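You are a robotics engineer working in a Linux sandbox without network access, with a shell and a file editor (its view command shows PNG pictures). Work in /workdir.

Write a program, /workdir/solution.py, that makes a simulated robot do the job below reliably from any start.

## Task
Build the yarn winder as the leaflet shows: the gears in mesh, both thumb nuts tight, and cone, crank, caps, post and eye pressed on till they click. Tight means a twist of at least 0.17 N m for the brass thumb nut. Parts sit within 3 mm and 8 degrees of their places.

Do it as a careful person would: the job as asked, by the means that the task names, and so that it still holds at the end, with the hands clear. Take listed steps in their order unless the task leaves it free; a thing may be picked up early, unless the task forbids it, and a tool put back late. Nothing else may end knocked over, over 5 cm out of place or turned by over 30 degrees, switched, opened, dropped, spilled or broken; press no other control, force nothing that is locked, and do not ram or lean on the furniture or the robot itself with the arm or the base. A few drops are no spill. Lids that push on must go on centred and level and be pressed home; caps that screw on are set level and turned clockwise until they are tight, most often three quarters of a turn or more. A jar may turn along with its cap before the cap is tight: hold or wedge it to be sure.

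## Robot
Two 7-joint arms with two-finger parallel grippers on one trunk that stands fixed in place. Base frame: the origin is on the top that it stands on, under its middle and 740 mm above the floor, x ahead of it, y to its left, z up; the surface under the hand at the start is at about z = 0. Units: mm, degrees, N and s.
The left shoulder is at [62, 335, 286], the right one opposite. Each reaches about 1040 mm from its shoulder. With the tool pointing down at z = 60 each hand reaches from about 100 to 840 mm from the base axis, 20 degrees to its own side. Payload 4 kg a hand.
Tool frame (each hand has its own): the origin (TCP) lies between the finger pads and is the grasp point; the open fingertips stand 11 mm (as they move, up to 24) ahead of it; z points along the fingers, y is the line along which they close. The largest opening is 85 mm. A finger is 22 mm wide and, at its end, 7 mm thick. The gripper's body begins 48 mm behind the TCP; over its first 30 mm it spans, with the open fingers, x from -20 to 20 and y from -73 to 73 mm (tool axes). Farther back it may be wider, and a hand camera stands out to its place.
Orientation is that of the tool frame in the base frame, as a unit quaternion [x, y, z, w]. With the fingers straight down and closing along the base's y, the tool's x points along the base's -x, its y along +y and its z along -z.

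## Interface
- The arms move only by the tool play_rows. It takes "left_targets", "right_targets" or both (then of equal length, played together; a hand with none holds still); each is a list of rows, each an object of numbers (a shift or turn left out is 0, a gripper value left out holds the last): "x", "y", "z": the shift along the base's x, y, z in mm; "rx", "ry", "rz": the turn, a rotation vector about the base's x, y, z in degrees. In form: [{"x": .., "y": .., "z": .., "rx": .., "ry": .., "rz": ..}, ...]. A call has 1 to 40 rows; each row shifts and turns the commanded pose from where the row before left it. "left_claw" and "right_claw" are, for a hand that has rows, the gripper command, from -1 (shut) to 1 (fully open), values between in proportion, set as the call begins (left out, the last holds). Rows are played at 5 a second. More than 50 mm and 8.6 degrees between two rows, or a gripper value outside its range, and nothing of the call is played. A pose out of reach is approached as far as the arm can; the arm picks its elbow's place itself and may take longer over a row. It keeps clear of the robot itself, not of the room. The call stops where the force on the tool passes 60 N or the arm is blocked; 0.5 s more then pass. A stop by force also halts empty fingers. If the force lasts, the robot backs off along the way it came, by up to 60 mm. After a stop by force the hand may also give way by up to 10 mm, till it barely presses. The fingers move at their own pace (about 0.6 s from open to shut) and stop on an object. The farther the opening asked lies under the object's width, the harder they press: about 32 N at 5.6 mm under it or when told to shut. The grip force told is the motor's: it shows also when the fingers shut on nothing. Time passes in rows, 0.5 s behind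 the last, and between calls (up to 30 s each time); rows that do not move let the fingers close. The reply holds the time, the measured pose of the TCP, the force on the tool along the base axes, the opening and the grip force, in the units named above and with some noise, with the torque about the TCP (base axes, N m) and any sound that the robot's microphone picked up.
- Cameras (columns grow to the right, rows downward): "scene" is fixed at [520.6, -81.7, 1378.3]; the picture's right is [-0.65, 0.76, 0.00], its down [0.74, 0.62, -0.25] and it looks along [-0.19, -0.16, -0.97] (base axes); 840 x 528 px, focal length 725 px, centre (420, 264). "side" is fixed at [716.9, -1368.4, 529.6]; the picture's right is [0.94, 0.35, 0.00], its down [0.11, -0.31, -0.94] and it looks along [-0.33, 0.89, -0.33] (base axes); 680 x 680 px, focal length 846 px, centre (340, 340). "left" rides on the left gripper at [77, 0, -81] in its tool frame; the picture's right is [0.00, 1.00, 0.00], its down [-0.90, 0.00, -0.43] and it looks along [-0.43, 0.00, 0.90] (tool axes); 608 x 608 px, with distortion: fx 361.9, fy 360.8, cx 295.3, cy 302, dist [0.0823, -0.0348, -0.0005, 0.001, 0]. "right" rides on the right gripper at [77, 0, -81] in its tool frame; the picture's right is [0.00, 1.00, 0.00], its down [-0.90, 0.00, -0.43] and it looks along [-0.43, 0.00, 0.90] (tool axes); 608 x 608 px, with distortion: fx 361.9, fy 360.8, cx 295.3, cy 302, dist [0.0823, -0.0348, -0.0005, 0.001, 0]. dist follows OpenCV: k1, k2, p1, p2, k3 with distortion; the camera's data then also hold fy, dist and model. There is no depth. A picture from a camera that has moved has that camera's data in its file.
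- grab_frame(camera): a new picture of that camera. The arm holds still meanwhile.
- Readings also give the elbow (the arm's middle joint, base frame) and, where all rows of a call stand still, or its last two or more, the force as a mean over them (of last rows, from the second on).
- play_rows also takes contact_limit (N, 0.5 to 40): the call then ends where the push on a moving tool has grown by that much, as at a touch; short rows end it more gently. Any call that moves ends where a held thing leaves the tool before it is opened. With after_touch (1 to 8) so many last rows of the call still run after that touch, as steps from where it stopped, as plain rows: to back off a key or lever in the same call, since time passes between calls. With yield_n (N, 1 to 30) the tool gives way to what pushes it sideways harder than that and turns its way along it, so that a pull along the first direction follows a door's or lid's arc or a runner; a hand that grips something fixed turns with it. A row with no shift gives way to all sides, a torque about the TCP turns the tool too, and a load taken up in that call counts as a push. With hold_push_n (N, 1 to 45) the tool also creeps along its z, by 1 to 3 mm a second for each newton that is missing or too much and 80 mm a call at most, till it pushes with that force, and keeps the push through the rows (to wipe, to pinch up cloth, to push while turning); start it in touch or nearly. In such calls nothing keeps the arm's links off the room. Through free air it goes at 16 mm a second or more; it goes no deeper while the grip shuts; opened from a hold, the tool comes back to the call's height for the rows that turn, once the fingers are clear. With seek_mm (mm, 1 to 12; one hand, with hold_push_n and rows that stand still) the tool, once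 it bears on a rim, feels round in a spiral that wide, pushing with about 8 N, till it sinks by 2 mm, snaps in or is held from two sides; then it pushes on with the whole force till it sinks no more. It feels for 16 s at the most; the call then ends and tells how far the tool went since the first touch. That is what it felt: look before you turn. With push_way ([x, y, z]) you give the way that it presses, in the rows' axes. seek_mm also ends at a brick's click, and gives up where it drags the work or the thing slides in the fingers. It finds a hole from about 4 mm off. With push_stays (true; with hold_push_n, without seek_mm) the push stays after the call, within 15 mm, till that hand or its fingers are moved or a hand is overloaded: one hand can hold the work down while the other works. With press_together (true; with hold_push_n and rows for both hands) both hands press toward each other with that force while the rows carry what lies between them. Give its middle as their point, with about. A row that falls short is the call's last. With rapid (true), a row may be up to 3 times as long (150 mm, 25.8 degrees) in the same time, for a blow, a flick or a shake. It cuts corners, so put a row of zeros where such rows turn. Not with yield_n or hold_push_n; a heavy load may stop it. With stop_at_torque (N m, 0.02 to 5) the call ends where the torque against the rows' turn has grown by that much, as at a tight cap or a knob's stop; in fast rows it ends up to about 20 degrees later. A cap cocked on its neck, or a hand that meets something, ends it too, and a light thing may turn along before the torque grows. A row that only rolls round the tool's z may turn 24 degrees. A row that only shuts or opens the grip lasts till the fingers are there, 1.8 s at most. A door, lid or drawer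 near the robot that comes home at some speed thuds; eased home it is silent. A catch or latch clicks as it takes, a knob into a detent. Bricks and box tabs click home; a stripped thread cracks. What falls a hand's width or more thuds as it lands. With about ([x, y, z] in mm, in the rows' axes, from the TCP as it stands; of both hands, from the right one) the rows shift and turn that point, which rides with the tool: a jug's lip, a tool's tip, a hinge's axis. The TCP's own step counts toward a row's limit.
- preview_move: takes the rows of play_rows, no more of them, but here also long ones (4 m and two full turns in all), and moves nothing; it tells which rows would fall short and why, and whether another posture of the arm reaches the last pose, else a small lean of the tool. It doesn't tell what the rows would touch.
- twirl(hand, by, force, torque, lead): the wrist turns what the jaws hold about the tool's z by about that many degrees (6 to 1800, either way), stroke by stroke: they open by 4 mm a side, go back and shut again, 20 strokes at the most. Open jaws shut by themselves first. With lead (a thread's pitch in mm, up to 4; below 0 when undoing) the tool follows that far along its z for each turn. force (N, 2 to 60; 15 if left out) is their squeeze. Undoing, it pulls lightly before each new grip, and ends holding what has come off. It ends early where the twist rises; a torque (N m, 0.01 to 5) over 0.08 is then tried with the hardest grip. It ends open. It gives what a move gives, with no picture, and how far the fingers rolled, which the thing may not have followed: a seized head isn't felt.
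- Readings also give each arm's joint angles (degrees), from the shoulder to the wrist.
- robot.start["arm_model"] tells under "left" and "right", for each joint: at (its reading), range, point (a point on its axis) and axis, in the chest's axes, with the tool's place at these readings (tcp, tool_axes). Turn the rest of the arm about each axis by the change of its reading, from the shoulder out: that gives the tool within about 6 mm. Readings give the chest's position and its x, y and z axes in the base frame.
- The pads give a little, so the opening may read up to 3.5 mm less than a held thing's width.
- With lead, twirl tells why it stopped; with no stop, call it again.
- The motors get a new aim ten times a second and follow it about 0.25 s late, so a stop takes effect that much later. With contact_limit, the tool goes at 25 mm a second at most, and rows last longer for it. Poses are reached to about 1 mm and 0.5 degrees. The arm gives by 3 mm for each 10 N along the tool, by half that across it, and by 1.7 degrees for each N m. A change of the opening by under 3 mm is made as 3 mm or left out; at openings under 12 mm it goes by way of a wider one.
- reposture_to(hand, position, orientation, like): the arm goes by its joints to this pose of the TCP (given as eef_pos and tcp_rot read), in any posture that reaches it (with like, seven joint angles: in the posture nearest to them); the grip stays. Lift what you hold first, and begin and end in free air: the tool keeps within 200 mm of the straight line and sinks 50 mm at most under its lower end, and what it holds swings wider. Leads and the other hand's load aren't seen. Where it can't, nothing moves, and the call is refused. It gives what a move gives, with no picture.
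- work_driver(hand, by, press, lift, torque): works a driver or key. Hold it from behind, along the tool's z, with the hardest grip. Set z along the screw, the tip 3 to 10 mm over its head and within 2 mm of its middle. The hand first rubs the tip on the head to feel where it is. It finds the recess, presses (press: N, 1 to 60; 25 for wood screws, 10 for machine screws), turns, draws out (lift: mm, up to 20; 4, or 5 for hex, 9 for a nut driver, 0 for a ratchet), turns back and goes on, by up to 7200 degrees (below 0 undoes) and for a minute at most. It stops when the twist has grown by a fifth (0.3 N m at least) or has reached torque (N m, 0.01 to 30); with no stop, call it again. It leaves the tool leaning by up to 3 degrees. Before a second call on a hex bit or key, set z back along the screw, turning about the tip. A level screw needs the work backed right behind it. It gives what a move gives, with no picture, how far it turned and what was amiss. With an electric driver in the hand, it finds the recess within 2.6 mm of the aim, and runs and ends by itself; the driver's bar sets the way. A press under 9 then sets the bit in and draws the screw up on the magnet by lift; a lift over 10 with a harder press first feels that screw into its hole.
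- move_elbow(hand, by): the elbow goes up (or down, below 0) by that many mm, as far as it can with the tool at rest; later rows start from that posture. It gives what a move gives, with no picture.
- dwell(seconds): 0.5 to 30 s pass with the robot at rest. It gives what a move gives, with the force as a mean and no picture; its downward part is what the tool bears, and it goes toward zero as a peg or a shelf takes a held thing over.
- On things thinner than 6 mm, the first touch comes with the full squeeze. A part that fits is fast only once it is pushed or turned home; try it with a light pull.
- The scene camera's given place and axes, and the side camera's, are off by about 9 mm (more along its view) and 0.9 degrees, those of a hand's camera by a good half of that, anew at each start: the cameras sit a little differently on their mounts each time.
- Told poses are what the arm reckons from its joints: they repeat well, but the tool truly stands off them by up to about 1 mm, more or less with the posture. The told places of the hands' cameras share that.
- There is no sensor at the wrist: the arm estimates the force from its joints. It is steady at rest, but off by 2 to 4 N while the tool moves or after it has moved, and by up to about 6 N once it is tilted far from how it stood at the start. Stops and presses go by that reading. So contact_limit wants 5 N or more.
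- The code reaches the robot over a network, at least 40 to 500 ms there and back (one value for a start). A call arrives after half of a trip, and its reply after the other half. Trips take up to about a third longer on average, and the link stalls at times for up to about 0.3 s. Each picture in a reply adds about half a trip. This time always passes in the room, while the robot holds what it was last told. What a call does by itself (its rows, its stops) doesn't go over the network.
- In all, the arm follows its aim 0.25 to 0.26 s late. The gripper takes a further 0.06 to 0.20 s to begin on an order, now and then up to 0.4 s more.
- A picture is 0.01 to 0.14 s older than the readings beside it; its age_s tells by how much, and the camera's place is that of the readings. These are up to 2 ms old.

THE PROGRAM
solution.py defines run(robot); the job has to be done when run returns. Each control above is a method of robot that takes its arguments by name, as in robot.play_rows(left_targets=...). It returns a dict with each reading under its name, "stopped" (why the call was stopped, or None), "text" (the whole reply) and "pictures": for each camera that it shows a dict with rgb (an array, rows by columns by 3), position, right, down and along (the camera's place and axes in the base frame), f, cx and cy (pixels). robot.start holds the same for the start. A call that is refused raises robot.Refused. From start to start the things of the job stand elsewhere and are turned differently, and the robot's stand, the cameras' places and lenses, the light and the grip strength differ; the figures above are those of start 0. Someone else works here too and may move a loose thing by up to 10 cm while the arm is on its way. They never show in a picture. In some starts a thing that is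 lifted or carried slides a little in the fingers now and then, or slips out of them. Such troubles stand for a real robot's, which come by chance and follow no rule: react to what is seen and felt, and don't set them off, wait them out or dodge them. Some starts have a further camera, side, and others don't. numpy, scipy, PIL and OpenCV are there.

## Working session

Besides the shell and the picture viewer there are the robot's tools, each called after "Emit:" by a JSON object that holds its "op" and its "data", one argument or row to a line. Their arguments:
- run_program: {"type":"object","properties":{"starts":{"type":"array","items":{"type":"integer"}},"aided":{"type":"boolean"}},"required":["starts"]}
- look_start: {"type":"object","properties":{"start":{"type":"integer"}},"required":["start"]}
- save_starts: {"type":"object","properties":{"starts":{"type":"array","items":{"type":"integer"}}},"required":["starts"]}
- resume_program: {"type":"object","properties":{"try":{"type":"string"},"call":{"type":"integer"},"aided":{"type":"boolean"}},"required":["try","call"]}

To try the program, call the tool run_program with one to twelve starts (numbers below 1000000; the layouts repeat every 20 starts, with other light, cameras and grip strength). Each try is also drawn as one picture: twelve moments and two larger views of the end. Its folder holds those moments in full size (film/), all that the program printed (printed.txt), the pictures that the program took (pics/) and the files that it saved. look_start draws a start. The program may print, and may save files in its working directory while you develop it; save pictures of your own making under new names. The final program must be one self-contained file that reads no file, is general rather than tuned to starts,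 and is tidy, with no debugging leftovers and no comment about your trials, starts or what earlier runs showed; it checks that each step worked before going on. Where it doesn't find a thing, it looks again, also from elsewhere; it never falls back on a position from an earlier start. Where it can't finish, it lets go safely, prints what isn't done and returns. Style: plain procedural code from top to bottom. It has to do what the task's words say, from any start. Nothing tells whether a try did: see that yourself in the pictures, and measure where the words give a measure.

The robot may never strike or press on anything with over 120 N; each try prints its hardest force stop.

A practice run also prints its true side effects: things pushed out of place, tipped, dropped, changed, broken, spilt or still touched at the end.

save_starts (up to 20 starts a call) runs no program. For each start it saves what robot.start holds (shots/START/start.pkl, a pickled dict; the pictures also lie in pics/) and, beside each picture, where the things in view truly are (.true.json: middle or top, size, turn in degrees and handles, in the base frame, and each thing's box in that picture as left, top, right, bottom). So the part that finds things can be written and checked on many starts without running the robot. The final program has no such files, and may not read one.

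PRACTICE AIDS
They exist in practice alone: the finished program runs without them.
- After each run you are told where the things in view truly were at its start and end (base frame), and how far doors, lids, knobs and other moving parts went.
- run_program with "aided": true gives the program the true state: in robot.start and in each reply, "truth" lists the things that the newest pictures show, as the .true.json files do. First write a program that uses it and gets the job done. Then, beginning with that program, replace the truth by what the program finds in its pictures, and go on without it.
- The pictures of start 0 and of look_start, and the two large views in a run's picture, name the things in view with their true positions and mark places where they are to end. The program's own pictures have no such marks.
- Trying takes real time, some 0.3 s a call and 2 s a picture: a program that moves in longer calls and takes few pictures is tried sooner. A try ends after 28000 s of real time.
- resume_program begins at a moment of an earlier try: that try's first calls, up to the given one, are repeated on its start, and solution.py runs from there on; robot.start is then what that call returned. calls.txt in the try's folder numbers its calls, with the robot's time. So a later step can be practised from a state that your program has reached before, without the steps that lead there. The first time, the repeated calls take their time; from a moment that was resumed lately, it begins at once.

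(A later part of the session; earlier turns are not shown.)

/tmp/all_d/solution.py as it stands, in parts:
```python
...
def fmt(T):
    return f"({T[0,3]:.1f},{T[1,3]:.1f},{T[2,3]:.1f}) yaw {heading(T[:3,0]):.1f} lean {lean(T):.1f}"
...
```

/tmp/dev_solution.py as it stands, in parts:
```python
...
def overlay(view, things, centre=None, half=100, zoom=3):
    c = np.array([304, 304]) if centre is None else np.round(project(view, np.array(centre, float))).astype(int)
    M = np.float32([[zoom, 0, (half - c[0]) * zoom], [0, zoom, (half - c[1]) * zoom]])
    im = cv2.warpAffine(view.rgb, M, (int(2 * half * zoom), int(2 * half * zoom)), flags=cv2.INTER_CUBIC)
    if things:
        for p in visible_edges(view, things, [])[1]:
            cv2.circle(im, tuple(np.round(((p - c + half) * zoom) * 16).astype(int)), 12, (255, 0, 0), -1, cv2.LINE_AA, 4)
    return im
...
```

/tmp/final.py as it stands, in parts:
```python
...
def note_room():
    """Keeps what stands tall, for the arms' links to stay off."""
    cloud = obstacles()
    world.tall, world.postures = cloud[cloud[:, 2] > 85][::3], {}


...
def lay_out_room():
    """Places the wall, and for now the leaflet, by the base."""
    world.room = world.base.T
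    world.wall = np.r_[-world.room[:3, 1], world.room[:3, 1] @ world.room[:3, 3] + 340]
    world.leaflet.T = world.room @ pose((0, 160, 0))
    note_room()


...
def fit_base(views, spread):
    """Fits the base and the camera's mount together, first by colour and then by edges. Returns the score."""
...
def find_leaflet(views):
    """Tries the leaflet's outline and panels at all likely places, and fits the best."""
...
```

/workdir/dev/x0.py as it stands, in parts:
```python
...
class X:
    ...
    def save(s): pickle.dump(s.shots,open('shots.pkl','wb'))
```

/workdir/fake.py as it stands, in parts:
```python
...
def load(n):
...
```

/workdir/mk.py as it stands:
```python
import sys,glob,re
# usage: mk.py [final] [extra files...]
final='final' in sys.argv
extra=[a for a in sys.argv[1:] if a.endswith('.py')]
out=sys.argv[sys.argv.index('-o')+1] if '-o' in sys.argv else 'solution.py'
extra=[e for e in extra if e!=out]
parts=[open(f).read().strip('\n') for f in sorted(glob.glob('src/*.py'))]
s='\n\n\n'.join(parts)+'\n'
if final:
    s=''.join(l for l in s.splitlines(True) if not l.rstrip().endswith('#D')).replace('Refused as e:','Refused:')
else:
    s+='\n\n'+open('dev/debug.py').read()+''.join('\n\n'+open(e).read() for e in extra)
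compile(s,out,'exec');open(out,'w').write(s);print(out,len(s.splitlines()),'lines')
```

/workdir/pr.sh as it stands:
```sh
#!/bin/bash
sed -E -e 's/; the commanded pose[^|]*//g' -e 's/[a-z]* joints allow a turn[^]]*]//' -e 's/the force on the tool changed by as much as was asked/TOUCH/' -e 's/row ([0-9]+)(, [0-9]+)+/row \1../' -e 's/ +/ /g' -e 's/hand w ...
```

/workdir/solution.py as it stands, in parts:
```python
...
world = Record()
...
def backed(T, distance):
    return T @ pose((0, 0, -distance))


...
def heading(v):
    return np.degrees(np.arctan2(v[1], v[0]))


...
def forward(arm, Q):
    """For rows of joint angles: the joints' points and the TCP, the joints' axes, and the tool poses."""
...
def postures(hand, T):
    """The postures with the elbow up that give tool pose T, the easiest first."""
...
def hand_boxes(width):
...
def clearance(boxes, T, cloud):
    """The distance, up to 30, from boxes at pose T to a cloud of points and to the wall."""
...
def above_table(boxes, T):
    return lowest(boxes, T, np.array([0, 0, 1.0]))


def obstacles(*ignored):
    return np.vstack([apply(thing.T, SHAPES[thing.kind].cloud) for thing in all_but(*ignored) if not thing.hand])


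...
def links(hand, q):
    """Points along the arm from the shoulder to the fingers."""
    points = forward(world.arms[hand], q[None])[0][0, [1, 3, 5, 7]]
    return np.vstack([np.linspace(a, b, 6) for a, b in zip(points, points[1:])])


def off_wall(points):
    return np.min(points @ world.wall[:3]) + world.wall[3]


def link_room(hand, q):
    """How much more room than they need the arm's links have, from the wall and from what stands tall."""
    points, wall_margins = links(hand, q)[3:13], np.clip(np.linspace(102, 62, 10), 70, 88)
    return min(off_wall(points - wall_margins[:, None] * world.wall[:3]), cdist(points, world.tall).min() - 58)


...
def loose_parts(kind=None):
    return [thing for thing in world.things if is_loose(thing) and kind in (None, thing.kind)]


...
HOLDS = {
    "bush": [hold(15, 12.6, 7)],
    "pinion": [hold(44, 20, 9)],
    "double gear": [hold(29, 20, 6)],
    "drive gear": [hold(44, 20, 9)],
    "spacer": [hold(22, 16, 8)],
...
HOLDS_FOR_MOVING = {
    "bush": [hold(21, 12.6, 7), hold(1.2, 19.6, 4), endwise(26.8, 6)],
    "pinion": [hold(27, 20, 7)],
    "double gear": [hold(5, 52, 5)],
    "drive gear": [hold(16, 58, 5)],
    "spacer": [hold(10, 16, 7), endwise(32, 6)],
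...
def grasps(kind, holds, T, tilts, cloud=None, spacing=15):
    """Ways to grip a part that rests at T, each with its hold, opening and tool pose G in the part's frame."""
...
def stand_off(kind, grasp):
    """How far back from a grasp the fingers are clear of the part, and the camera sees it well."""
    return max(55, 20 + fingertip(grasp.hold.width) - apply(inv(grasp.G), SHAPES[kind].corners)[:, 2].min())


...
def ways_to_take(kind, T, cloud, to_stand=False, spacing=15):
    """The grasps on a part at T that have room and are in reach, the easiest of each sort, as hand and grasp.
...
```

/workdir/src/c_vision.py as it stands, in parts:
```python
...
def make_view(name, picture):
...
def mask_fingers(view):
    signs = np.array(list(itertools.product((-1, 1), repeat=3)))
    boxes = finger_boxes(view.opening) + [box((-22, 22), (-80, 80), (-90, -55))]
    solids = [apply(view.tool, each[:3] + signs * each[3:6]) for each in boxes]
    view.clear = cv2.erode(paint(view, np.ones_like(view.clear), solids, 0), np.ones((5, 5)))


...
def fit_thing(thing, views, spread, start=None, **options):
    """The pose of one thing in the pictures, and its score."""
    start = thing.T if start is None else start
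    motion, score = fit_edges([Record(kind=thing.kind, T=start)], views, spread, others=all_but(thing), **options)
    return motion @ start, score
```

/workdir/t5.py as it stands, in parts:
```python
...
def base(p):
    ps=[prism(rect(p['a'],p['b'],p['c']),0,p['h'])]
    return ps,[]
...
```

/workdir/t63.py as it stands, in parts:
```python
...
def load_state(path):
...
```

```bash
cd /workdir; python3 mk.py -o /tmp/dev.py >/dev/null; grep -n "solution" t6[0-3].py fake.py | head; head -12 t63.py; cat t62.py | head -5; grep -n "exec(" t5*.py t6[0-3].py | cut -c1-140; W=200 ./pr.sh 032_start134 | grep -E "leaflet|fit base|nut" | head -20
```

```text
t60.py:2:exec(open('solution.py').read())
fake.py:3:SOL=os.environ.get('SOL','solution.py'); exec(open(SOL).read())
"""load a state: python3 t63.py"""
import sys
exec(open("fake.py").read().split("if __name__")[0])
def load_state(path):
    n=int(path.split('start')[1].split('/')[0]); st=pickle.load(open(path,'rb'))
    start=pickle.load(open(f'shots/{n%20}/start.pkl','rb')); robot=Fake(start)
    src=open(SOL).read(); init=src[src.index('    vars(world).update(robot=robot'):src.index('    world.calls, world.shots')]
    exec(init.strip(),globals(),{'robot':robot}); world.calls,world.shots=0,[]
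    world.arms=st['arms'] if hasattr(st['arms']['left'],'crosses') else {h:read_arm(start,h) for h in HANDS}; world.now=robot.reply()
    for k in ('things','built','base','leaflet','room','wall','mounts','first_views'): setattr(world,k,st[k])
    world.first_views={name: make_view(name, start['pictures'][name]) for name in ('scene', *HANDS)}
    note_room(); LOG.clear()
exec(open('off.py').read())
views,truth=load(0)
st=world.now
class R:
    def grab_frame(self,camera): return {**st,'text':''}
t5.py:1:exec(open('dev/vis0.py').read())
t51.py:1:exec(open('smp.py').read())
t52.py:1:exec(open('smp.py').read())
t53.py:1:exec(open('off.py').read())
t54.py:1:exec(open('smp.py').read())
t55.py:1:exec(open('smp.py').read())
t56.py:1:exec(open('smp.py').read())
t57.py:3:exec(open("fake.py").read().split("if __name__")[0])
t58.py:1:exec(open('smp.py').read())
t60.py:2:exec(open('solution.py').read())
t61.py:3:exec(open("fake.py").read().split("if __name__")[0])
t62.py:1:exec(open('off.py').read())
t63.py:3:exec(open("fake.py").read().split("if __name__")[0])
t63.py:8:    exec(init.strip(),globals(),{'robot':robot}); world.calls,world.shots=0,[]
[36s c11 p3] fit base right 3 [ 8.9 -3.5 -0.1 0. 0. 0.2] [ 1.7 5.1 4.3 -0.1 0.4 -0.7] 0.70
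[74s c23 p6] fit base left 3 [ 0.6 -0.4 -0.3 0. 0. -0.1] [ 3.8 2.5 13.5 0.4 0.3 -0.4] 0.74
[74s c23 p6] leaflet (0.0,161.0,0.0) yaw -0.0 lean 0.0 (-0.0,160.4,-0.0) yaw -0.2 lean 0.0 0.27
[74s c23 p6] found nut (707.5,-350.8,-0.0) yaw 0.0 lean 0.0 rank 0.48 weight 0.9
[116s c27 p7] search 0 ['nut', 'pinion', 'platter', 'drive gear', 'end cap', 'double gear', 'post'] [ 176. -114. 6.] [('end cap', 0.26), ('end cap', 0.14), ('end cap', 0.14)]
[133s c29 p8] search 1 ['nut', 'drive gear', 'end cap', 'post'] [ 831. -448. 6.] [('end cap', 0.26), ('end cap', 0.14), ('end cap', 0.14)]
[133s c29 p8] found nut (823.8,-309.0,-0.1) yaw 0.0 lean 0.0 rank 0.47 weight 0.7
[662s c219 p65] STEP first nut 0 call 284
[674s c221 p66] look nut [ 0.3 -0.9 -0. 0. 0. 0. ] fit 0.90 share 1.01 score 0.75
[679s c224 p66] grip nut right tilt 0 [ 0.4 -0. -0.3 0.1 0. 0. ] F [0.31, 0.43, 1.72] M [-0.05, -0.02, -0.15] w 24.8 g 38.4
[688s c228 p67] in hand nut [-0.2 0.3 0.1 0. -0. -0. ] 0.51 loose 0.65
[845s c300 p68] check nut [0. 0. 0.2 0. 0. 0. ] 0.57 []
[845s c300 p69] STEP second nut 0 call 369
[845s c300 p69] detour nut right -60 (823.8,-309.0,-0.1) yaw 0.0 lean 0.0 to (309.7,-14.6,0.0) yaw -140.0 lean 0.0
[886s c302 p70] look nut [ 0.1 0.2 -0.2 0. 0. 0. ] fit 0.99 share 1.01 score 0.63
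[891s c305 p70] grip nut right tilt -60 [-0.1 -0. 0.1 -0.1 -0.5 -0. ] F [0.34, -0.17, 1.25] M [-0.2, 0.01, -0.49] w 24.8 g 38.0
[904s c311 p70] SETBACK the nut slipped out of the fingers
[909s c313 p71] search 0 ['nut'] [ 795. -377. 6.]
[918s c319 p74] examined nut [ 833. -347. 7.] promise 1.02 (832.9,-347.0,0.0) yaw 0.0 lean 0.0 score 0.57 colour 0.69 even 1 certainty 15.1
[918s c319 p75] STEP second nut 1 call 394
```

```bash
cd /workdir; python3 - <<'E'
from PIL import Image
import glob
W=Image.new('RGB',(3*608,608+528))
for i,n in enumerate(['387','391','397']):
    f=glob.glob(f'runs/035_start314/pics/{n}_*.png')[0]; W.paste(Image.open(f).convert('RGB'),(608*i,0))
W.paste(Image.open('runs/035_start314/pics/000_scene.png').convert('RGB'),(0,608))
W.paste(Image.open('runs/035_start314/pics/000_side.png').convert('RGB').resize((528,528)),(840,608))
W.save('v/a.png')
E
```

```text
Traceback (most recent call last):
  File "<stdin>", line 5, in <module>
IndexError: list index out of range
```

View /workdir/v/a.png

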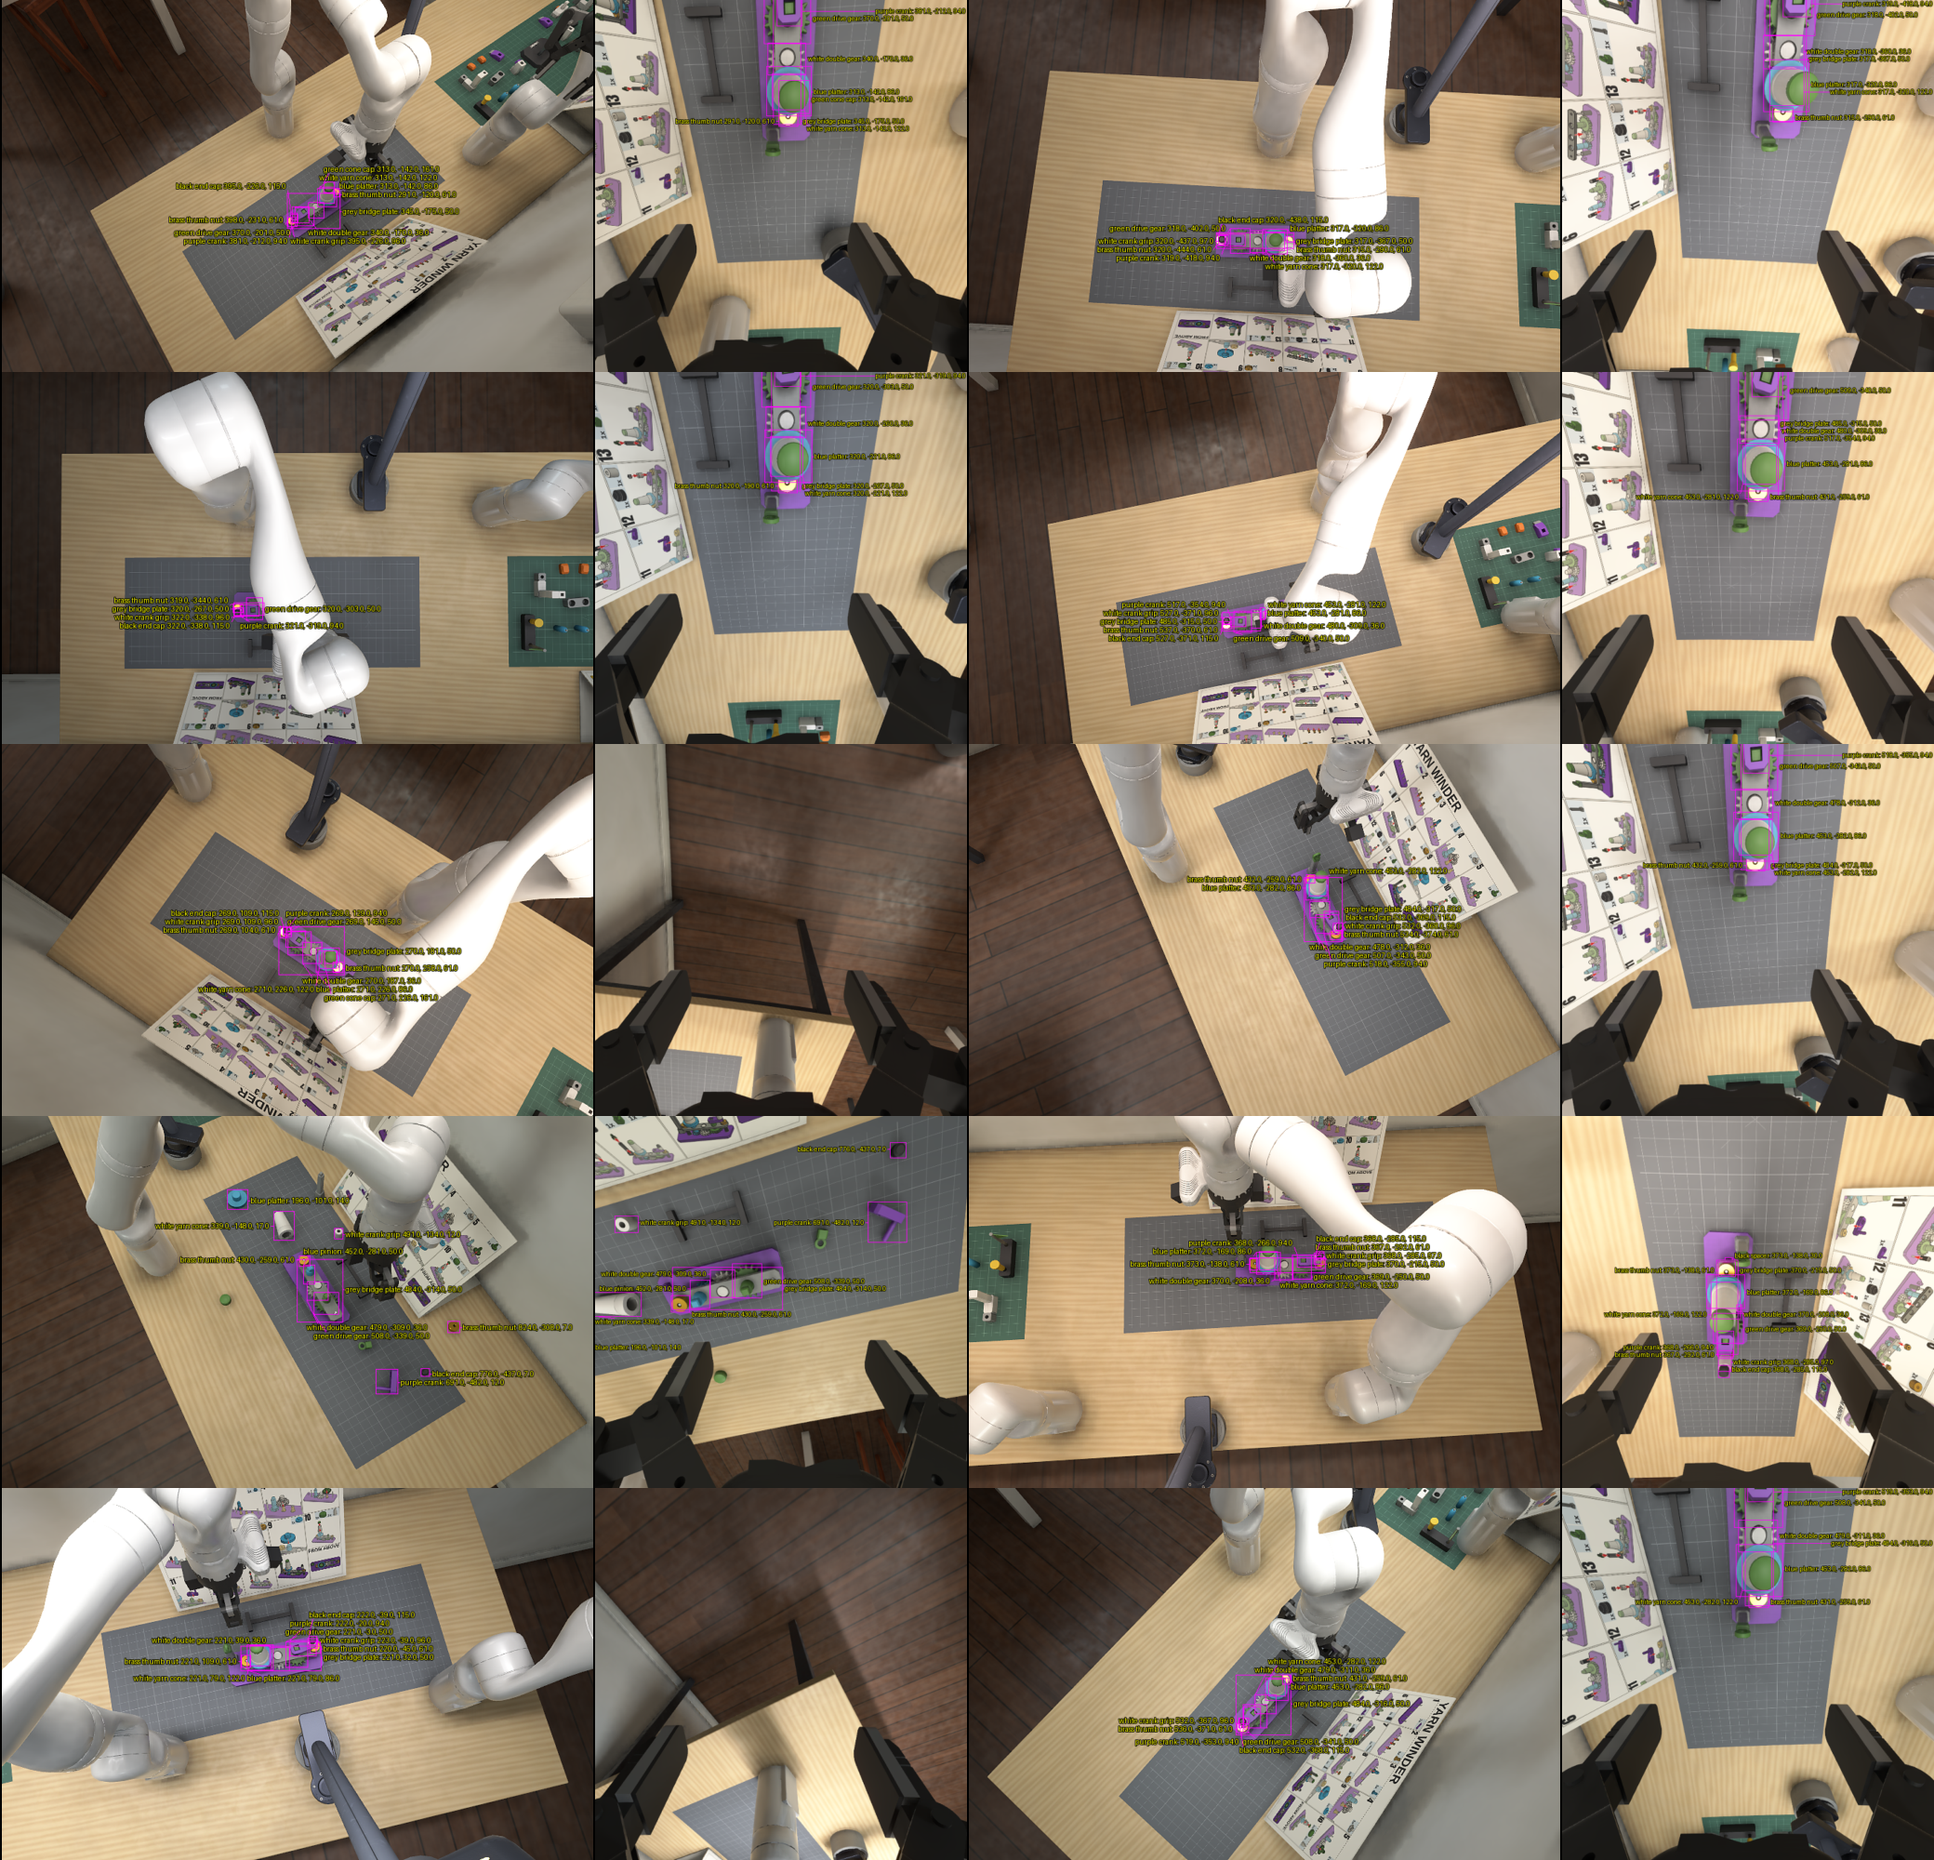

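```bash
cd /workdir; cat > t90.py <<'E'
exec(open("t70.py").read().split("if __name__=='__main__':\n    load_state('runs/032")[0])
if __name__=='__main__':
    load_state('runs/032_start134/state_second_nut_0.pkl')
    part=loose_parts('nut')[0]; cloud=obstacles(part)
    print(fmt(part.T), fmt(inv(world.room)@part.T), 'off wall',off_wall(part.T[:3,3]), world.wall, fmt(world.room))
    t0=time.time(); print('ways',[(h,g.tilt) for h,g in ways_to_take('nut',part.T,cloud)],time.time()-t0)
    rows=[]
    for g in grasps('nut',HOLDS['nut']+HOLDS_FOR_MOVING['nut'],part.T,range(-180,180,15),cloud,15):
        poses=[backed(part.T@g.G,stand_off('nut',g)*s) for s in (0,.3,.6,1)]
        b=hand_boxes(g.opening); room=min(clearance(b,T,cloud) for T in poses); tab=min(above_table(b,T) for T in poses)
        if room<2.2 or tab<1: continue
        out=[]
        for T in (poses[0],poses[-1]):
            Q=postures('right',T)
            if not len(Q): out.append(None); continue
            hi=forward(world.arms['right'],Q)[0][:,3,2].argmax()
            pts=links('right',Q[0])[3:13]; wm=np.clip(np.linspace(102,62,10),70,88)
            out.append((round(link_room('right',Q[0])),round(link_room('right',Q[hi])),round(off_wall(pts-wm[:,None]*world.wall[:3])),round(cdist(pts,world.tall).min()-58)))
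        if None not in out: rows.append((min(min(o) for o in out),g.tilt,round(heading((part.T@g.G)[:3,0])),round(room),out))
    for r in sorted(rows,reverse=True)[:15]: print(r)
    print(len(rows))
E
SOL=/tmp/dev.py python3 t90.py; diff <(sed -n '/^def link_room/,/^def easiest/p' runs/032_start134/solution.py) <(sed -n '/^def link_room/,/^def easiest/p' /tmp/dev.py); diff <(sed -n '/^def easiest/,/^# ---/p' runs/032_start134/solution.py) <(sed -n '/^def easiest/,/^# ---/p' /tmp/dev.py); grep -n "wall" runs/032_start134/solution.py
```

```text
(823.8,-309.0,-0.1) yaw 0.0 lean 0.0 (247.2,243.3,0.0) yaw 44.8 lean 0.0 off wall 96.74216003356679 [ -0.7  -0.7  -0.  457.8] (476.9,-307.5,-0.1) yaw -44.8 lean 0.0
ways [] 2.6553807258605957
0
3,4c3,4
<     points = links(hand, q)[3:13]
<     return min(off_wall(points) - 70, cdist(points, world.tall).min() - 58)
---
>     points, wall_margins = links(hand, q)[3:13], np.clip(np.linspace(102, 62, 10), 70, 88)
>     return min(off_wall(points - wall_margins[:, None] * world.wall[:3]), cdist(points, world.tall).min() - 58)
574:    """The distance, up to 30, from boxes at pose T to a cloud of points and to the wall."""
582:    return min(distance.min(initial=30), lowest(boxes, T, world.wall[:3]) + world.wall[3])
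610:def off_wall(points):
611:    return np.min(points @ world.wall[:3]) + world.wall[3]
615:    """How much more room than they need the arm's links have, from the wall and from what stands tall."""
617:    return min(off_wall(points) - 70, cdist(points, world.tall).min() - 58)
621:    """Whether pose T lies on the far side of a shoulder that stands too near the wall for the hand to pass."""
622:    shoulder, along = world.arms[hand].shoulder, np.cross(world.wall[:3], (0, 0, 1))
623:    return off_wall(shoulder) < 350 and ((T[:3, 3] - shoulder) @ along) * (shoulder @ along) > 0
905:    """Takes the arm back into its easiest posture, high up and well off the wall."""
910:        if q is None or off_wall(home[:3, 3]) < 320 or arms_apart(hand, q) < 200:
997:    """Places the wall, and for now the leaflet, by the base."""
999:    world.wall = np.r_[-world.room[:3, 1], world.room[:3, 1] @ world.room[:3, 3] + 340]
1091:                       last_seen=None, setbacks=0, winder_lost=False, wall=np.array([-1, 0, 0, 2000]), built={},
1786:    crowding += max(260 - off_wall(world.arms[hand].shoulder), 0)
1969:        return min(norm((cloud - middle) * (1, 1, 0.2), axis=1).min(), off_wall(middle))
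```

```bash
cd /workdir; cat > t90.py <<'E'
exec(open("t70.py").read().split("if __name__=='__main__':\n    load_state('runs/032")[0])
if __name__=='__main__':
    load_state('runs/032_start134/state_second_nut_0.pkl')
    part=loose_parts('nut')[0]; cloud=obstacles(part); arm=world.arms['right']
    print(arm.lengths, arm.shoulder, arm.limits.tolist())
    rows=[]; t0=time.time()
    for g in grasps('nut',HOLDS['nut'],part.T,range(-65,66,5),cloud,5):
        poses=[backed(part.T@g.G,stand_off('nut',g)*s) for s in (0,.3,.6,1)]
        b=hand_boxes(g.opening); room=min(clearance(b,T,cloud) for T in poses); tab=min(above_table(b,T) for T in poses)
        if room<2.2 or tab<1: continue
        out=[]
        for T in (poses[0],poses[-1]):
            Q=postures('right',T); L=norm(T[:3,3]-T[:3,2]*arm.lengths[2]-arm.shoulder)-arm.lengths[:2].sum()
            if not len(Q): out.append((None,round(L))); continue
            hi=forward(arm,Q)[0][:,3,2].argmax()
            out.append((round(link_room('right',Q[0])),round(link_room('right',Q[hi])),round(L),Q[0].round().tolist()))
        T=poses[0]
        rows.append((out[0][-1] if out[0][0] is None else out[0][2],g.tilt,round(heading(inv(world.room)[:3,:3]@T[:3,2])),round(room),g.cost,out))
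    for r in sorted(rows,key=lambda r:r[0])[:30]: print(r)
    print(len(rows),time.time()-t0)
E
SOL=/tmp/dev.py python3 t90.py; ls runs/035_start314/pics | tail -n +130 | head -30 | tr '\n' ' '
```

```text
[420.8 314.4 309.5] [  60.1 -330.1  285.9] [[-175.0, 175.0], [-126.0, 126.0], [-175.0, 175.0], [2.0, 145.0], [-175.0, 175.0], [-117.0, 117.0], [-175.0, 175.0]]
(-17, -60, 115, 4, 19.0, [(123, 123, -17, [-20.0, 88.0, -1.0, 25.0, -61.0, 79.0, 110.0]), (122, 122, -19, [-24.0, 85.0, -1.0, 26.0, -60.0, 83.0, 110.0])])
(-2, -45, 120, 2, 19.0, [(None, -2), (None, -1)])
(0, -50, 120, 4, 19.0, [(None, 0), (None, 1)])
(3, -55, 120, 5, 19.0, [(None, 3), (None, 5)])
(8, -60, 120, 7, 19.0, [(None, 8), (None, 10)])
(14, 35, 125, 3, 13, [(None, 14), (None, 17)])
(14, -35, 125, 3, 13, [(None, 14), (None, 17)])
(15, 40, 125, 4, 19.0, [(None, 15), (None, 19)])
(15, -40, 125, 4, 19.0, [(None, 15), (None, 19)])
(18, -45, 125, 6, 19.0, [(None, 18), (None, 22)])
(22, -50, 125, 7, 19.0, [(None, 22), (None, 26)])
(26, -55, 125, 8, 19.0, [(None, 26), (None, 31)])
(27, 30, 130, 5, 13, [(None, 27), (None, 32)])
(30, 35, 130, 5, 13, [(None, 30), (None, 36)])
(30, -35, 130, 5, 13, [(None, 30), (None, 36)])
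(32, -60, 125, 10, 19.0, [(None, 32), (None, 38)])
(33, 40, 130, 7, 19.0, [(None, 33), (None, 40)])
(33, -40, 130, 7, 19.0, [(None, 33), (None, 40)])
(37, 25, 135, 4, 13, [(None, 37), (None, 44)])
(38, 45, 130, 8, 19.0, [(None, 38), (None, 45)])
(38, -45, 130, 8, 19.0, [(None, 38), (None, 45)])
(41, 30, 135, 6, 13, [(None, 41), (None, 49)])
(43, 50, 130, 8, 23, [(None, 43), (None, 51)])
(43, -50, 130, 9, 19.0, [(None, 43), (None, 51)])
(46, 35, 135, 8, 13, [(None, 46), (None, 54)])
(46, -35, 135, 4, 13, [(None, 46), (None, 54)])
(47, 15, 145, 5, 4.5, [(None, 47), (None, 55)])
(49, 25, 140, 6, 13, [(None, 49), (None, 57)])
(49, -55, 130, 11, 19.0, [(None, 49), (None, 58)])
(51, 40, 135, 10, 19.0, [(None, 51), (None, 60)])
181 11.370147705078125
402_right.png 405_right.json 405_right.png 409_right.json 409_right.png 412_right.json 412_right.png 413_scene.json 413_scene.png 416_right.json 416_right.png 419_right.json 419_right.png 422_right.json 422_right.png 426_right.json 426_right.png 427_scene.json 427_scene.png 430_right.json 430_right.png 433_right.json 433_right.png 436_right.json 436_right.png 439_right.json 439_right.png 440_scene.json 440_scene.png 443_right.json # notes (dev)
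```

```bash
cd /workdir; cat runs/035_start314/pics/006_right.json; cat > t91.py <<'E'
exec(open("t70.py").read().split("if __name__=='__main__':\n    load_state('runs/032")[0])
import json,glob
from PIL import Image
def saved_view(f):
    name=f.split('_')[-1][:-5]; j=json.load(open(f)); j['rgb']=np.array(Image.open(f[:-4]+'png').convert('RGB'))
    v=make_view(name,j); first=world.first_views[name]
    v.tool=v.told@inv(first.told)@first.tool; v.opening=85; mask_fingers(v); return v
def load314():
    load_state('runs/032_start134/state_second_nut_0.pkl')
    old=world.leaflet.T.copy(); base=world.base.T.copy(); keepthings=world.things
    world.things=[t for t in world.things if t.kind in('pole','foot','base','leaflet')]; world.mounts={}
    world.base.T=world.room.copy()
    R=[saved_view(f) for f in sorted(glob.glob('runs/035_start314/pics/*_right.json'))[1:4]]
    L=[saved_view(f) for f in sorted(glob.glob('runs/035_start314/pics/*_left.json'))[1:4]]
    print(fit_base(R,10)); lay_out_room(); print(fit_base(L,.3)); find_leaflet(R+L)
    print(fmt(old),fmt(world.leaflet.T),fmt(inv(old)@world.leaflet.T),world.mounts)
    world.things=keepthings; world.base.T=base; note_room()
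if __name__=='__main__':
    load314(); pickle.dump((world.leaflet.T,world.wall,world.room),open('/tmp/l314.pkl','wb'))
E
SOL=/tmp/dev.py python3 t91.py
```

```text
{"position": [454.0, -368.0, 215.7], "right": [-0.8657, 0.5006, 0.0024], "down": [0.4521, 0.7798, 0.4329], "along": [0.2149, 0.3758, -0.9015], "f": 361.9, "cx": 295.3, "cy": 302.0, "fy": 360.8, "dist": [0.0823, -0.0348, -0.0005, 0.001, 0], "model": "radial", "age_s": 0.022}0.6600207342839888
0.7210765188479968
(589.9,-193.6,-0.1) yaw -45.0 lean 0.0 (594.4,-197.7,-0.2) yaw -45.5 lean 0.0 (6.0,0.3,-0.1) yaw -0.6 lean 0.0 {'right': array([-6.9,  0.3, -7.9, -0.2, -0. ,  1.2]), 'left': array([-0.9, -1.2,  4.3,  0.1, -0.5,  0.3])}
```

```bash
cd /workdir; cat > t92.py <<'E'
exec(open("t91.py").read().split("if __name__=='__main__':\n    load314")[0])
load314(); ims=[]; new=world.leaflet.T.copy(); old=pickle.load(open('runs/032_start134/state_second_nut_0.pkl','rb'))['leaflet'].T
V=[saved_view(f'runs/035_start314/pics/{n}.json') for n in ('006_right','019_right','402_right','409_right')]
for v in V:
    world.leaflet.T=new; ims.append(overlay(v,[world.leaflet],None,304,1.3))
    for T in (old,new):
        F,s=fit_thing(world.leaflet,[v],(4,4,.1,0,0,1),T,reaches=(4,2,1.5)); print(fmt(inv(old)@F),s)
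Image.fromarray(np.vstack([np.hstack(ims[:2]),np.hstack(ims[2:])])).save('v/a.png')
E
SOL=/tmp/dev.py python3 t92.py; grep -h "leaflet (" runs/03[2-4]*/log.txt | cut -c1-140; sed -n '/^def examine/,/^def find_again/p' src/f_refind.py; sed -n '/^def find_again/,$p' src/f_refind.py
```

```text
0.6600207342839888
0.7210765188479968
(589.9,-193.6,-0.1) yaw -45.0 lean 0.0 (594.4,-197.7,-0.2) yaw -45.5 lean 0.0 (6.0,0.3,-0.1) yaw -0.6 lean 0.0 {'right': array([-6.9,  0.3, -7.9, -0.2, -0. ,  1.2]), 'left': array([-0.9, -1.2,  4.3,  0.1, -0.5,  0.3])}
(1.4,-0.5,-0.0) yaw -0.8 lean 0.0 0.4631552415249295
(6.4,-0.5,-0.1) yaw -0.8 lean 0.0 0.4764577435024239
(-0.4,0.3,0.0) yaw -0.7 lean 0.0 0.5887469321031933
(6.4,0.3,-0.1) yaw -0.7 lean 0.0 0.5821510398775096
(-0.5,1.0,0.0) yaw -0.1 lean 0.0 0.09657435943664466
(5.8,0.6,-0.1) yaw -0.1 lean 0.0 0.07038365813547637
(-1.8,4.3,0.0) yaw -0.6 lean 0.0 0.1382898831733693
(6.3,-0.6,-0.1) yaw -0.7 lean 0.0 0.11685869230941855
[84s c22 p6] leaflet (-4.0,161.0,0.0) yaw 0.0 lean 0.0 (-3.6,161.3,-0.0) yaw 0.1 lean 0.0 0.46
[67s c21 p6] leaflet (-4.0,165.0,0.0) yaw -2.0 lean 0.0 (-4.8,165.1,0.0) yaw -1.5 lean 0.0 0.45
[78s c26 p6] leaflet (-16.0,169.0,0.0) yaw -2.0 lean 0.0 (-16.3,169.5,-0.0) yaw -1.6 lean 0.0 0.60
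[74s c23 p6] leaflet (0.0,161.0,0.0) yaw -0.0 lean 0.0 (-0.0,160.4,-0.0) yaw -0.2 lean 0.0 0.27
[88s c21 p6] leaflet (36.0,169.0,0.0) yaw 0.0 lean 0.0 (36.9,169.8,0.1) yaw -0.3 lean 0.0 0.53
[81s c20 p6] leaflet (4.0,173.0,0.0) yaw -1.0 lean 0.0 (3.7,173.5,0.2) yaw -0.6 lean 0.0 0.54
[100s c33 p6] leaflet (0.0,161.0,0.0) yaw -0.0 lean 0.0 (-0.1,160.4,-0.1) yaw 0.2 lean 0.0 0.39
[79s c26 p6] leaflet (12.0,161.0,0.0) yaw 2.0 lean 0.0 (12.5,161.3,-0.0) yaw 2.6 lean 0.0 0.58
[98s c25 p6] leaflet (0.0,161.0,0.0) yaw 0.0 lean 0.0 (-0.3,160.5,0.0) yaw -0.0 lean 0.0
[130s c38 p6] leaflet (-20.0,165.0,0.0) yaw 1.0 lean 0.0 (-21.2,165.9,0.5) yaw 0.8 lean 0.0
[105s c26 p6] leaflet (8.0,157.0,0.0) yaw 3.0 lean 0.0 (7.6,157.0,0.3) yaw 2.8 lean 0.0
[86s c18 p6] leaflet (-20.0,157.0,0.0) yaw -2.0 lean 0.0 (-19.4,156.8,-0.1) yaw -1.5 lean 0.0
[116s c25 p6] leaflet (8.0,173.0,0.0) yaw -0.0 lean 0.0 (8.2,173.1,0.2) yaw 0.1 lean 0.0
[93s c20 p6] leaflet (8.0,173.0,0.0) yaw 0.0 lean 0.0 (7.2,173.3,-0.1) yaw 0.0 lean 0.0
[103s c28 p6] leaflet (0.0,161.0,0.0) yaw 0.0 lean 0.0 (-0.5,160.9,-0.0) yaw -0.2 lean 0.0
[110s c29 p6] leaflet (-12.0,181.0,0.0) yaw 1.0 lean 0.0 (-12.5,181.2,0.4) yaw 1.2 lean 0.0
[90s c23 p9] leaflet (12.0,177.0,0.0) yaw -1.0 lean 0.0 (13.3,178.5,0.0) yaw -0.7 lean 0.0
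[80s c22 p6] leaflet (32.0,177.0,0.0) yaw 2.0 lean 0.0 (32.6,177.9,-0.1) yaw 1.8 lean 0.0
[97s c34 p6] leaflet (8.0,173.0,0.0) yaw -0.0 lean 0.0 (7.5,173.7,0.1) yaw 0.1 lean 0.0
[90s c22 p6] leaflet (-12.0,173.0,0.0) yaw -2.0 lean 0.0 (-12.1,174.0,0.2) yaw -2.2 lean 0.0
[96s c28 p6] leaflet (-8.0,149.0,0.0) yaw -2.0 lean 0.0 (-7.5,147.9,0.0) yaw -1.8 lean 0.0
[90s c25 p6] leaflet (-20.0,157.0,0.0) yaw -2.0 lean 0.0 (-19.3,156.9,-0.0) yaw -1.5 lean 0.0
[72s c20 p6] leaflet (-0.0,165.0,0.0) yaw -1.0 lean 0.0 (-1.0,165.6,0.1) yaw -1.4 lean 0.0
[92s c29 p6] leaflet (-0.0,161.0,0.0) yaw 0.0 lean 0.0 (0.1,160.7,0.0) yaw -0.3 lean 0.0
def examine(suspect):
    """Takes a close look at a place. Notes how the part would lie there, and how sure that is."""
    views, shape = look_around(suspect.kind, suspect.point), SHAPES[suspect.kind]
    suspect.certainty = 0
    if len(views) > 1:
        fit = best_pose(suspect.kind, suspect.point, views)
        turn_over = 180 * (suspect.kind in REVERSIBLE and lean(fit.T) > 90)
        suspect.T = not_below_table(suspect.kind, fit.T @ pose(shape.middle, (turn_over, 0, 0)) @ pose(-shape.middle))
        if fit.score > (0.28 if fit.colour > 0.1 else 0.38) and fit.colour > -0.3:
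            suspect.certainty = fit.merit / shape.radius
        log("examined", suspect.kind, suspect.point.round(), "promise %.2f" % suspect.promise, fmt(suspect.T), "score %.2f colour %.2f even %d certainty %.1f" % (fit.score, fit.colour, fit.even, suspect.certainty))  #D
        for i, view in enumerate(views): keep("exam%d_" % i + suspect.kind, view, apply(suspect.T, shape.middle), 60 + 2 * shape.radius, 200 / (60 + 2 * shape.radius), [suspect])  #D


def suspects_in(view):
    """Yields the places where a view may show a missing part."""
    sort_pixels(view, True)
    blank_out(view, loose_parts())
    for kind in missing_kinds():
        for T, fit in guesses(view, kind, 0.2):
            T, score = settle(kind, T, [view])
            point = apply(T, SHAPES[kind].middle)
            promise = fit * score * min(400 / norm(point - view.told[:3, 3]), 1) ** 2 * (1.5 if tint_of(kind) else 1)
            yield Record(kind=kind, point=point, promise=promise * is_on_table(point, 0))


def is_on_table(point, margin):
    x, y, _ = apply(inv(world.room), point)
    return -620 - margin < x < 560 + margin and -395 - margin < y < 340 + margin


def look_at_scene():
    """A picture of the fixed camera; it counts as clear where no arm is in the way."""
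    view = photograph("scene")
    ball = 100 * unit(np.array(list(itertools.product((-1, 0, 1), repeat=3))))
    for hand in HANDS:
        limbs = links(hand, joints(hand)).reshape(3, -1, 1, 3) + ball
        paint(view, view.clear, list(limbs.reshape(3, -1, 3)), 0)
    view.rec.joints = {h: joints(h) for h in HANDS}; view.rec.tag = ("scene", [(t.kind, t.T.copy(), t.hand) for t in world.things], dict(world.mounts))  #D
    view.tone = tone_of(view.rgb, 3)
    return view


def remember_scene():
    """Keeps how the table looks while no part is missing."""
    view = look_at_scene()
    world.backdrop = np.where(view.clear[..., None] > 0, view.tone, world.backdrop)


def suspects_in_scene():
    """Yields the places where something has turned up in the fixed camera's picture."""
    view, scale = look_at_scene(), np.float32((0.2, 0.12, 0.07))
    contrast, change = (view.tone - tone_of(view.rgb, 41)) / scale, (view.tone - world.backdrop) / scale
    news, change = norm(contrast, axis=2), norm(change, axis=2)
    fixed = [thing for thing in world.things if SHAPES[thing.kind].radius > 150]
    off_fixed = cv2.erode(np.uint8(beside(view, fixed)), np.ones((21, 21)))
    news = np.where(np.isnan(change), 0.3 * news * off_fixed, np.minimum(news, change))
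    news = cv2.GaussianBlur(np.float32(news * view.clear * beside(view, [world.base])), (0, 0), 1.8)
    for row, column in np.argwhere((news == cv2.dilate(news, np.ones((25, 25)))) & (news > 0.9)):
        point = on_level(view, (column, row), 10)[0]
        known = any(norm(apply(part.T, SHAPES[part.kind].middle) - point) < 45 for part in loose_parts())
        for kind in missing_kinds() if is_on_table(point, 60) and not known else ():
            shade = {"black": -1, "white": 1}.get(COLOURS[kind], 0) * contrast[row, column, 0]
            alike = tints(view.tone[row, column]) == tint_of(kind) and shade >= 0
            yield Record(kind=kind, point=point, promise=min(news[row, column], 3) * (0.2 if alike else 0.05))


def find_again():
def find_again():
    """Looks for the parts that are missing: first where one was last seen, then farther and farther out."""
    wanted, suspects, examined = likely_places(), [], []
    if world.last_seen is not None:
        wanted = 0.02 * wanted + (wanted > 0) * (0.2 * around(world.last_seen, 300) + around(world.last_seen, 110))
        for step in [step for kind in missing_kinds() for step in open_steps(kind)]:
            point = apply(seat_of(step), SHAPES[step.kind].middle)
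            promise = 0.32 if norm((point - world.last_seen)[:2]) < 25 else 0.1
            suspects.append(Record(kind=step.kind, point=point, promise=promise))
    world.last_seen = None
    for count in range(22):
        if not missing_kinds():
            return
        target, view = look_where_wanted(wanted, 250)
        log("search", count, missing_kinds(), target.round())  #D
        wanted *= (1 - 0.5 * around(target, 90)) * (1 - 0.8 * shown(view) if view else 1)
        suspects += suspects_in(view) if view else []
        suspects += suspects_in_scene() if 0 < count < 12 else []
        for suspect in sorted(suspects, key=lambda suspect: -suspect.promise):
            repeats = sum(done.kind == suspect.kind and norm(done.point - suspect.point) < 35 for done in examined)
            if (suspect.kind in missing_kinds() and suspect.promise > max(0.3 * 0.85 ** count, 0.06)
                    and repeats <= count // 10 and len(examined) < 2 + count // 2 + len(missing_kinds())):
                examine(suspect)
                examined.append(suspect)
                accept_examined([suspect], 2.5)
        accept_examined(examined, 2.5 if count < 5 else 1.5)


def accept_examined(examined, least_certainty):
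    for suspect in sorted(examined, key=lambda suspect: -suspect.certainty):
        if (suspect.certainty > least_certainty and suspect.kind in missing_kinds()
                and not any(overlap(suspect, part) for part in loose_parts(suspect.kind))):
            add_thing(suspect.kind, suspect.T)
```

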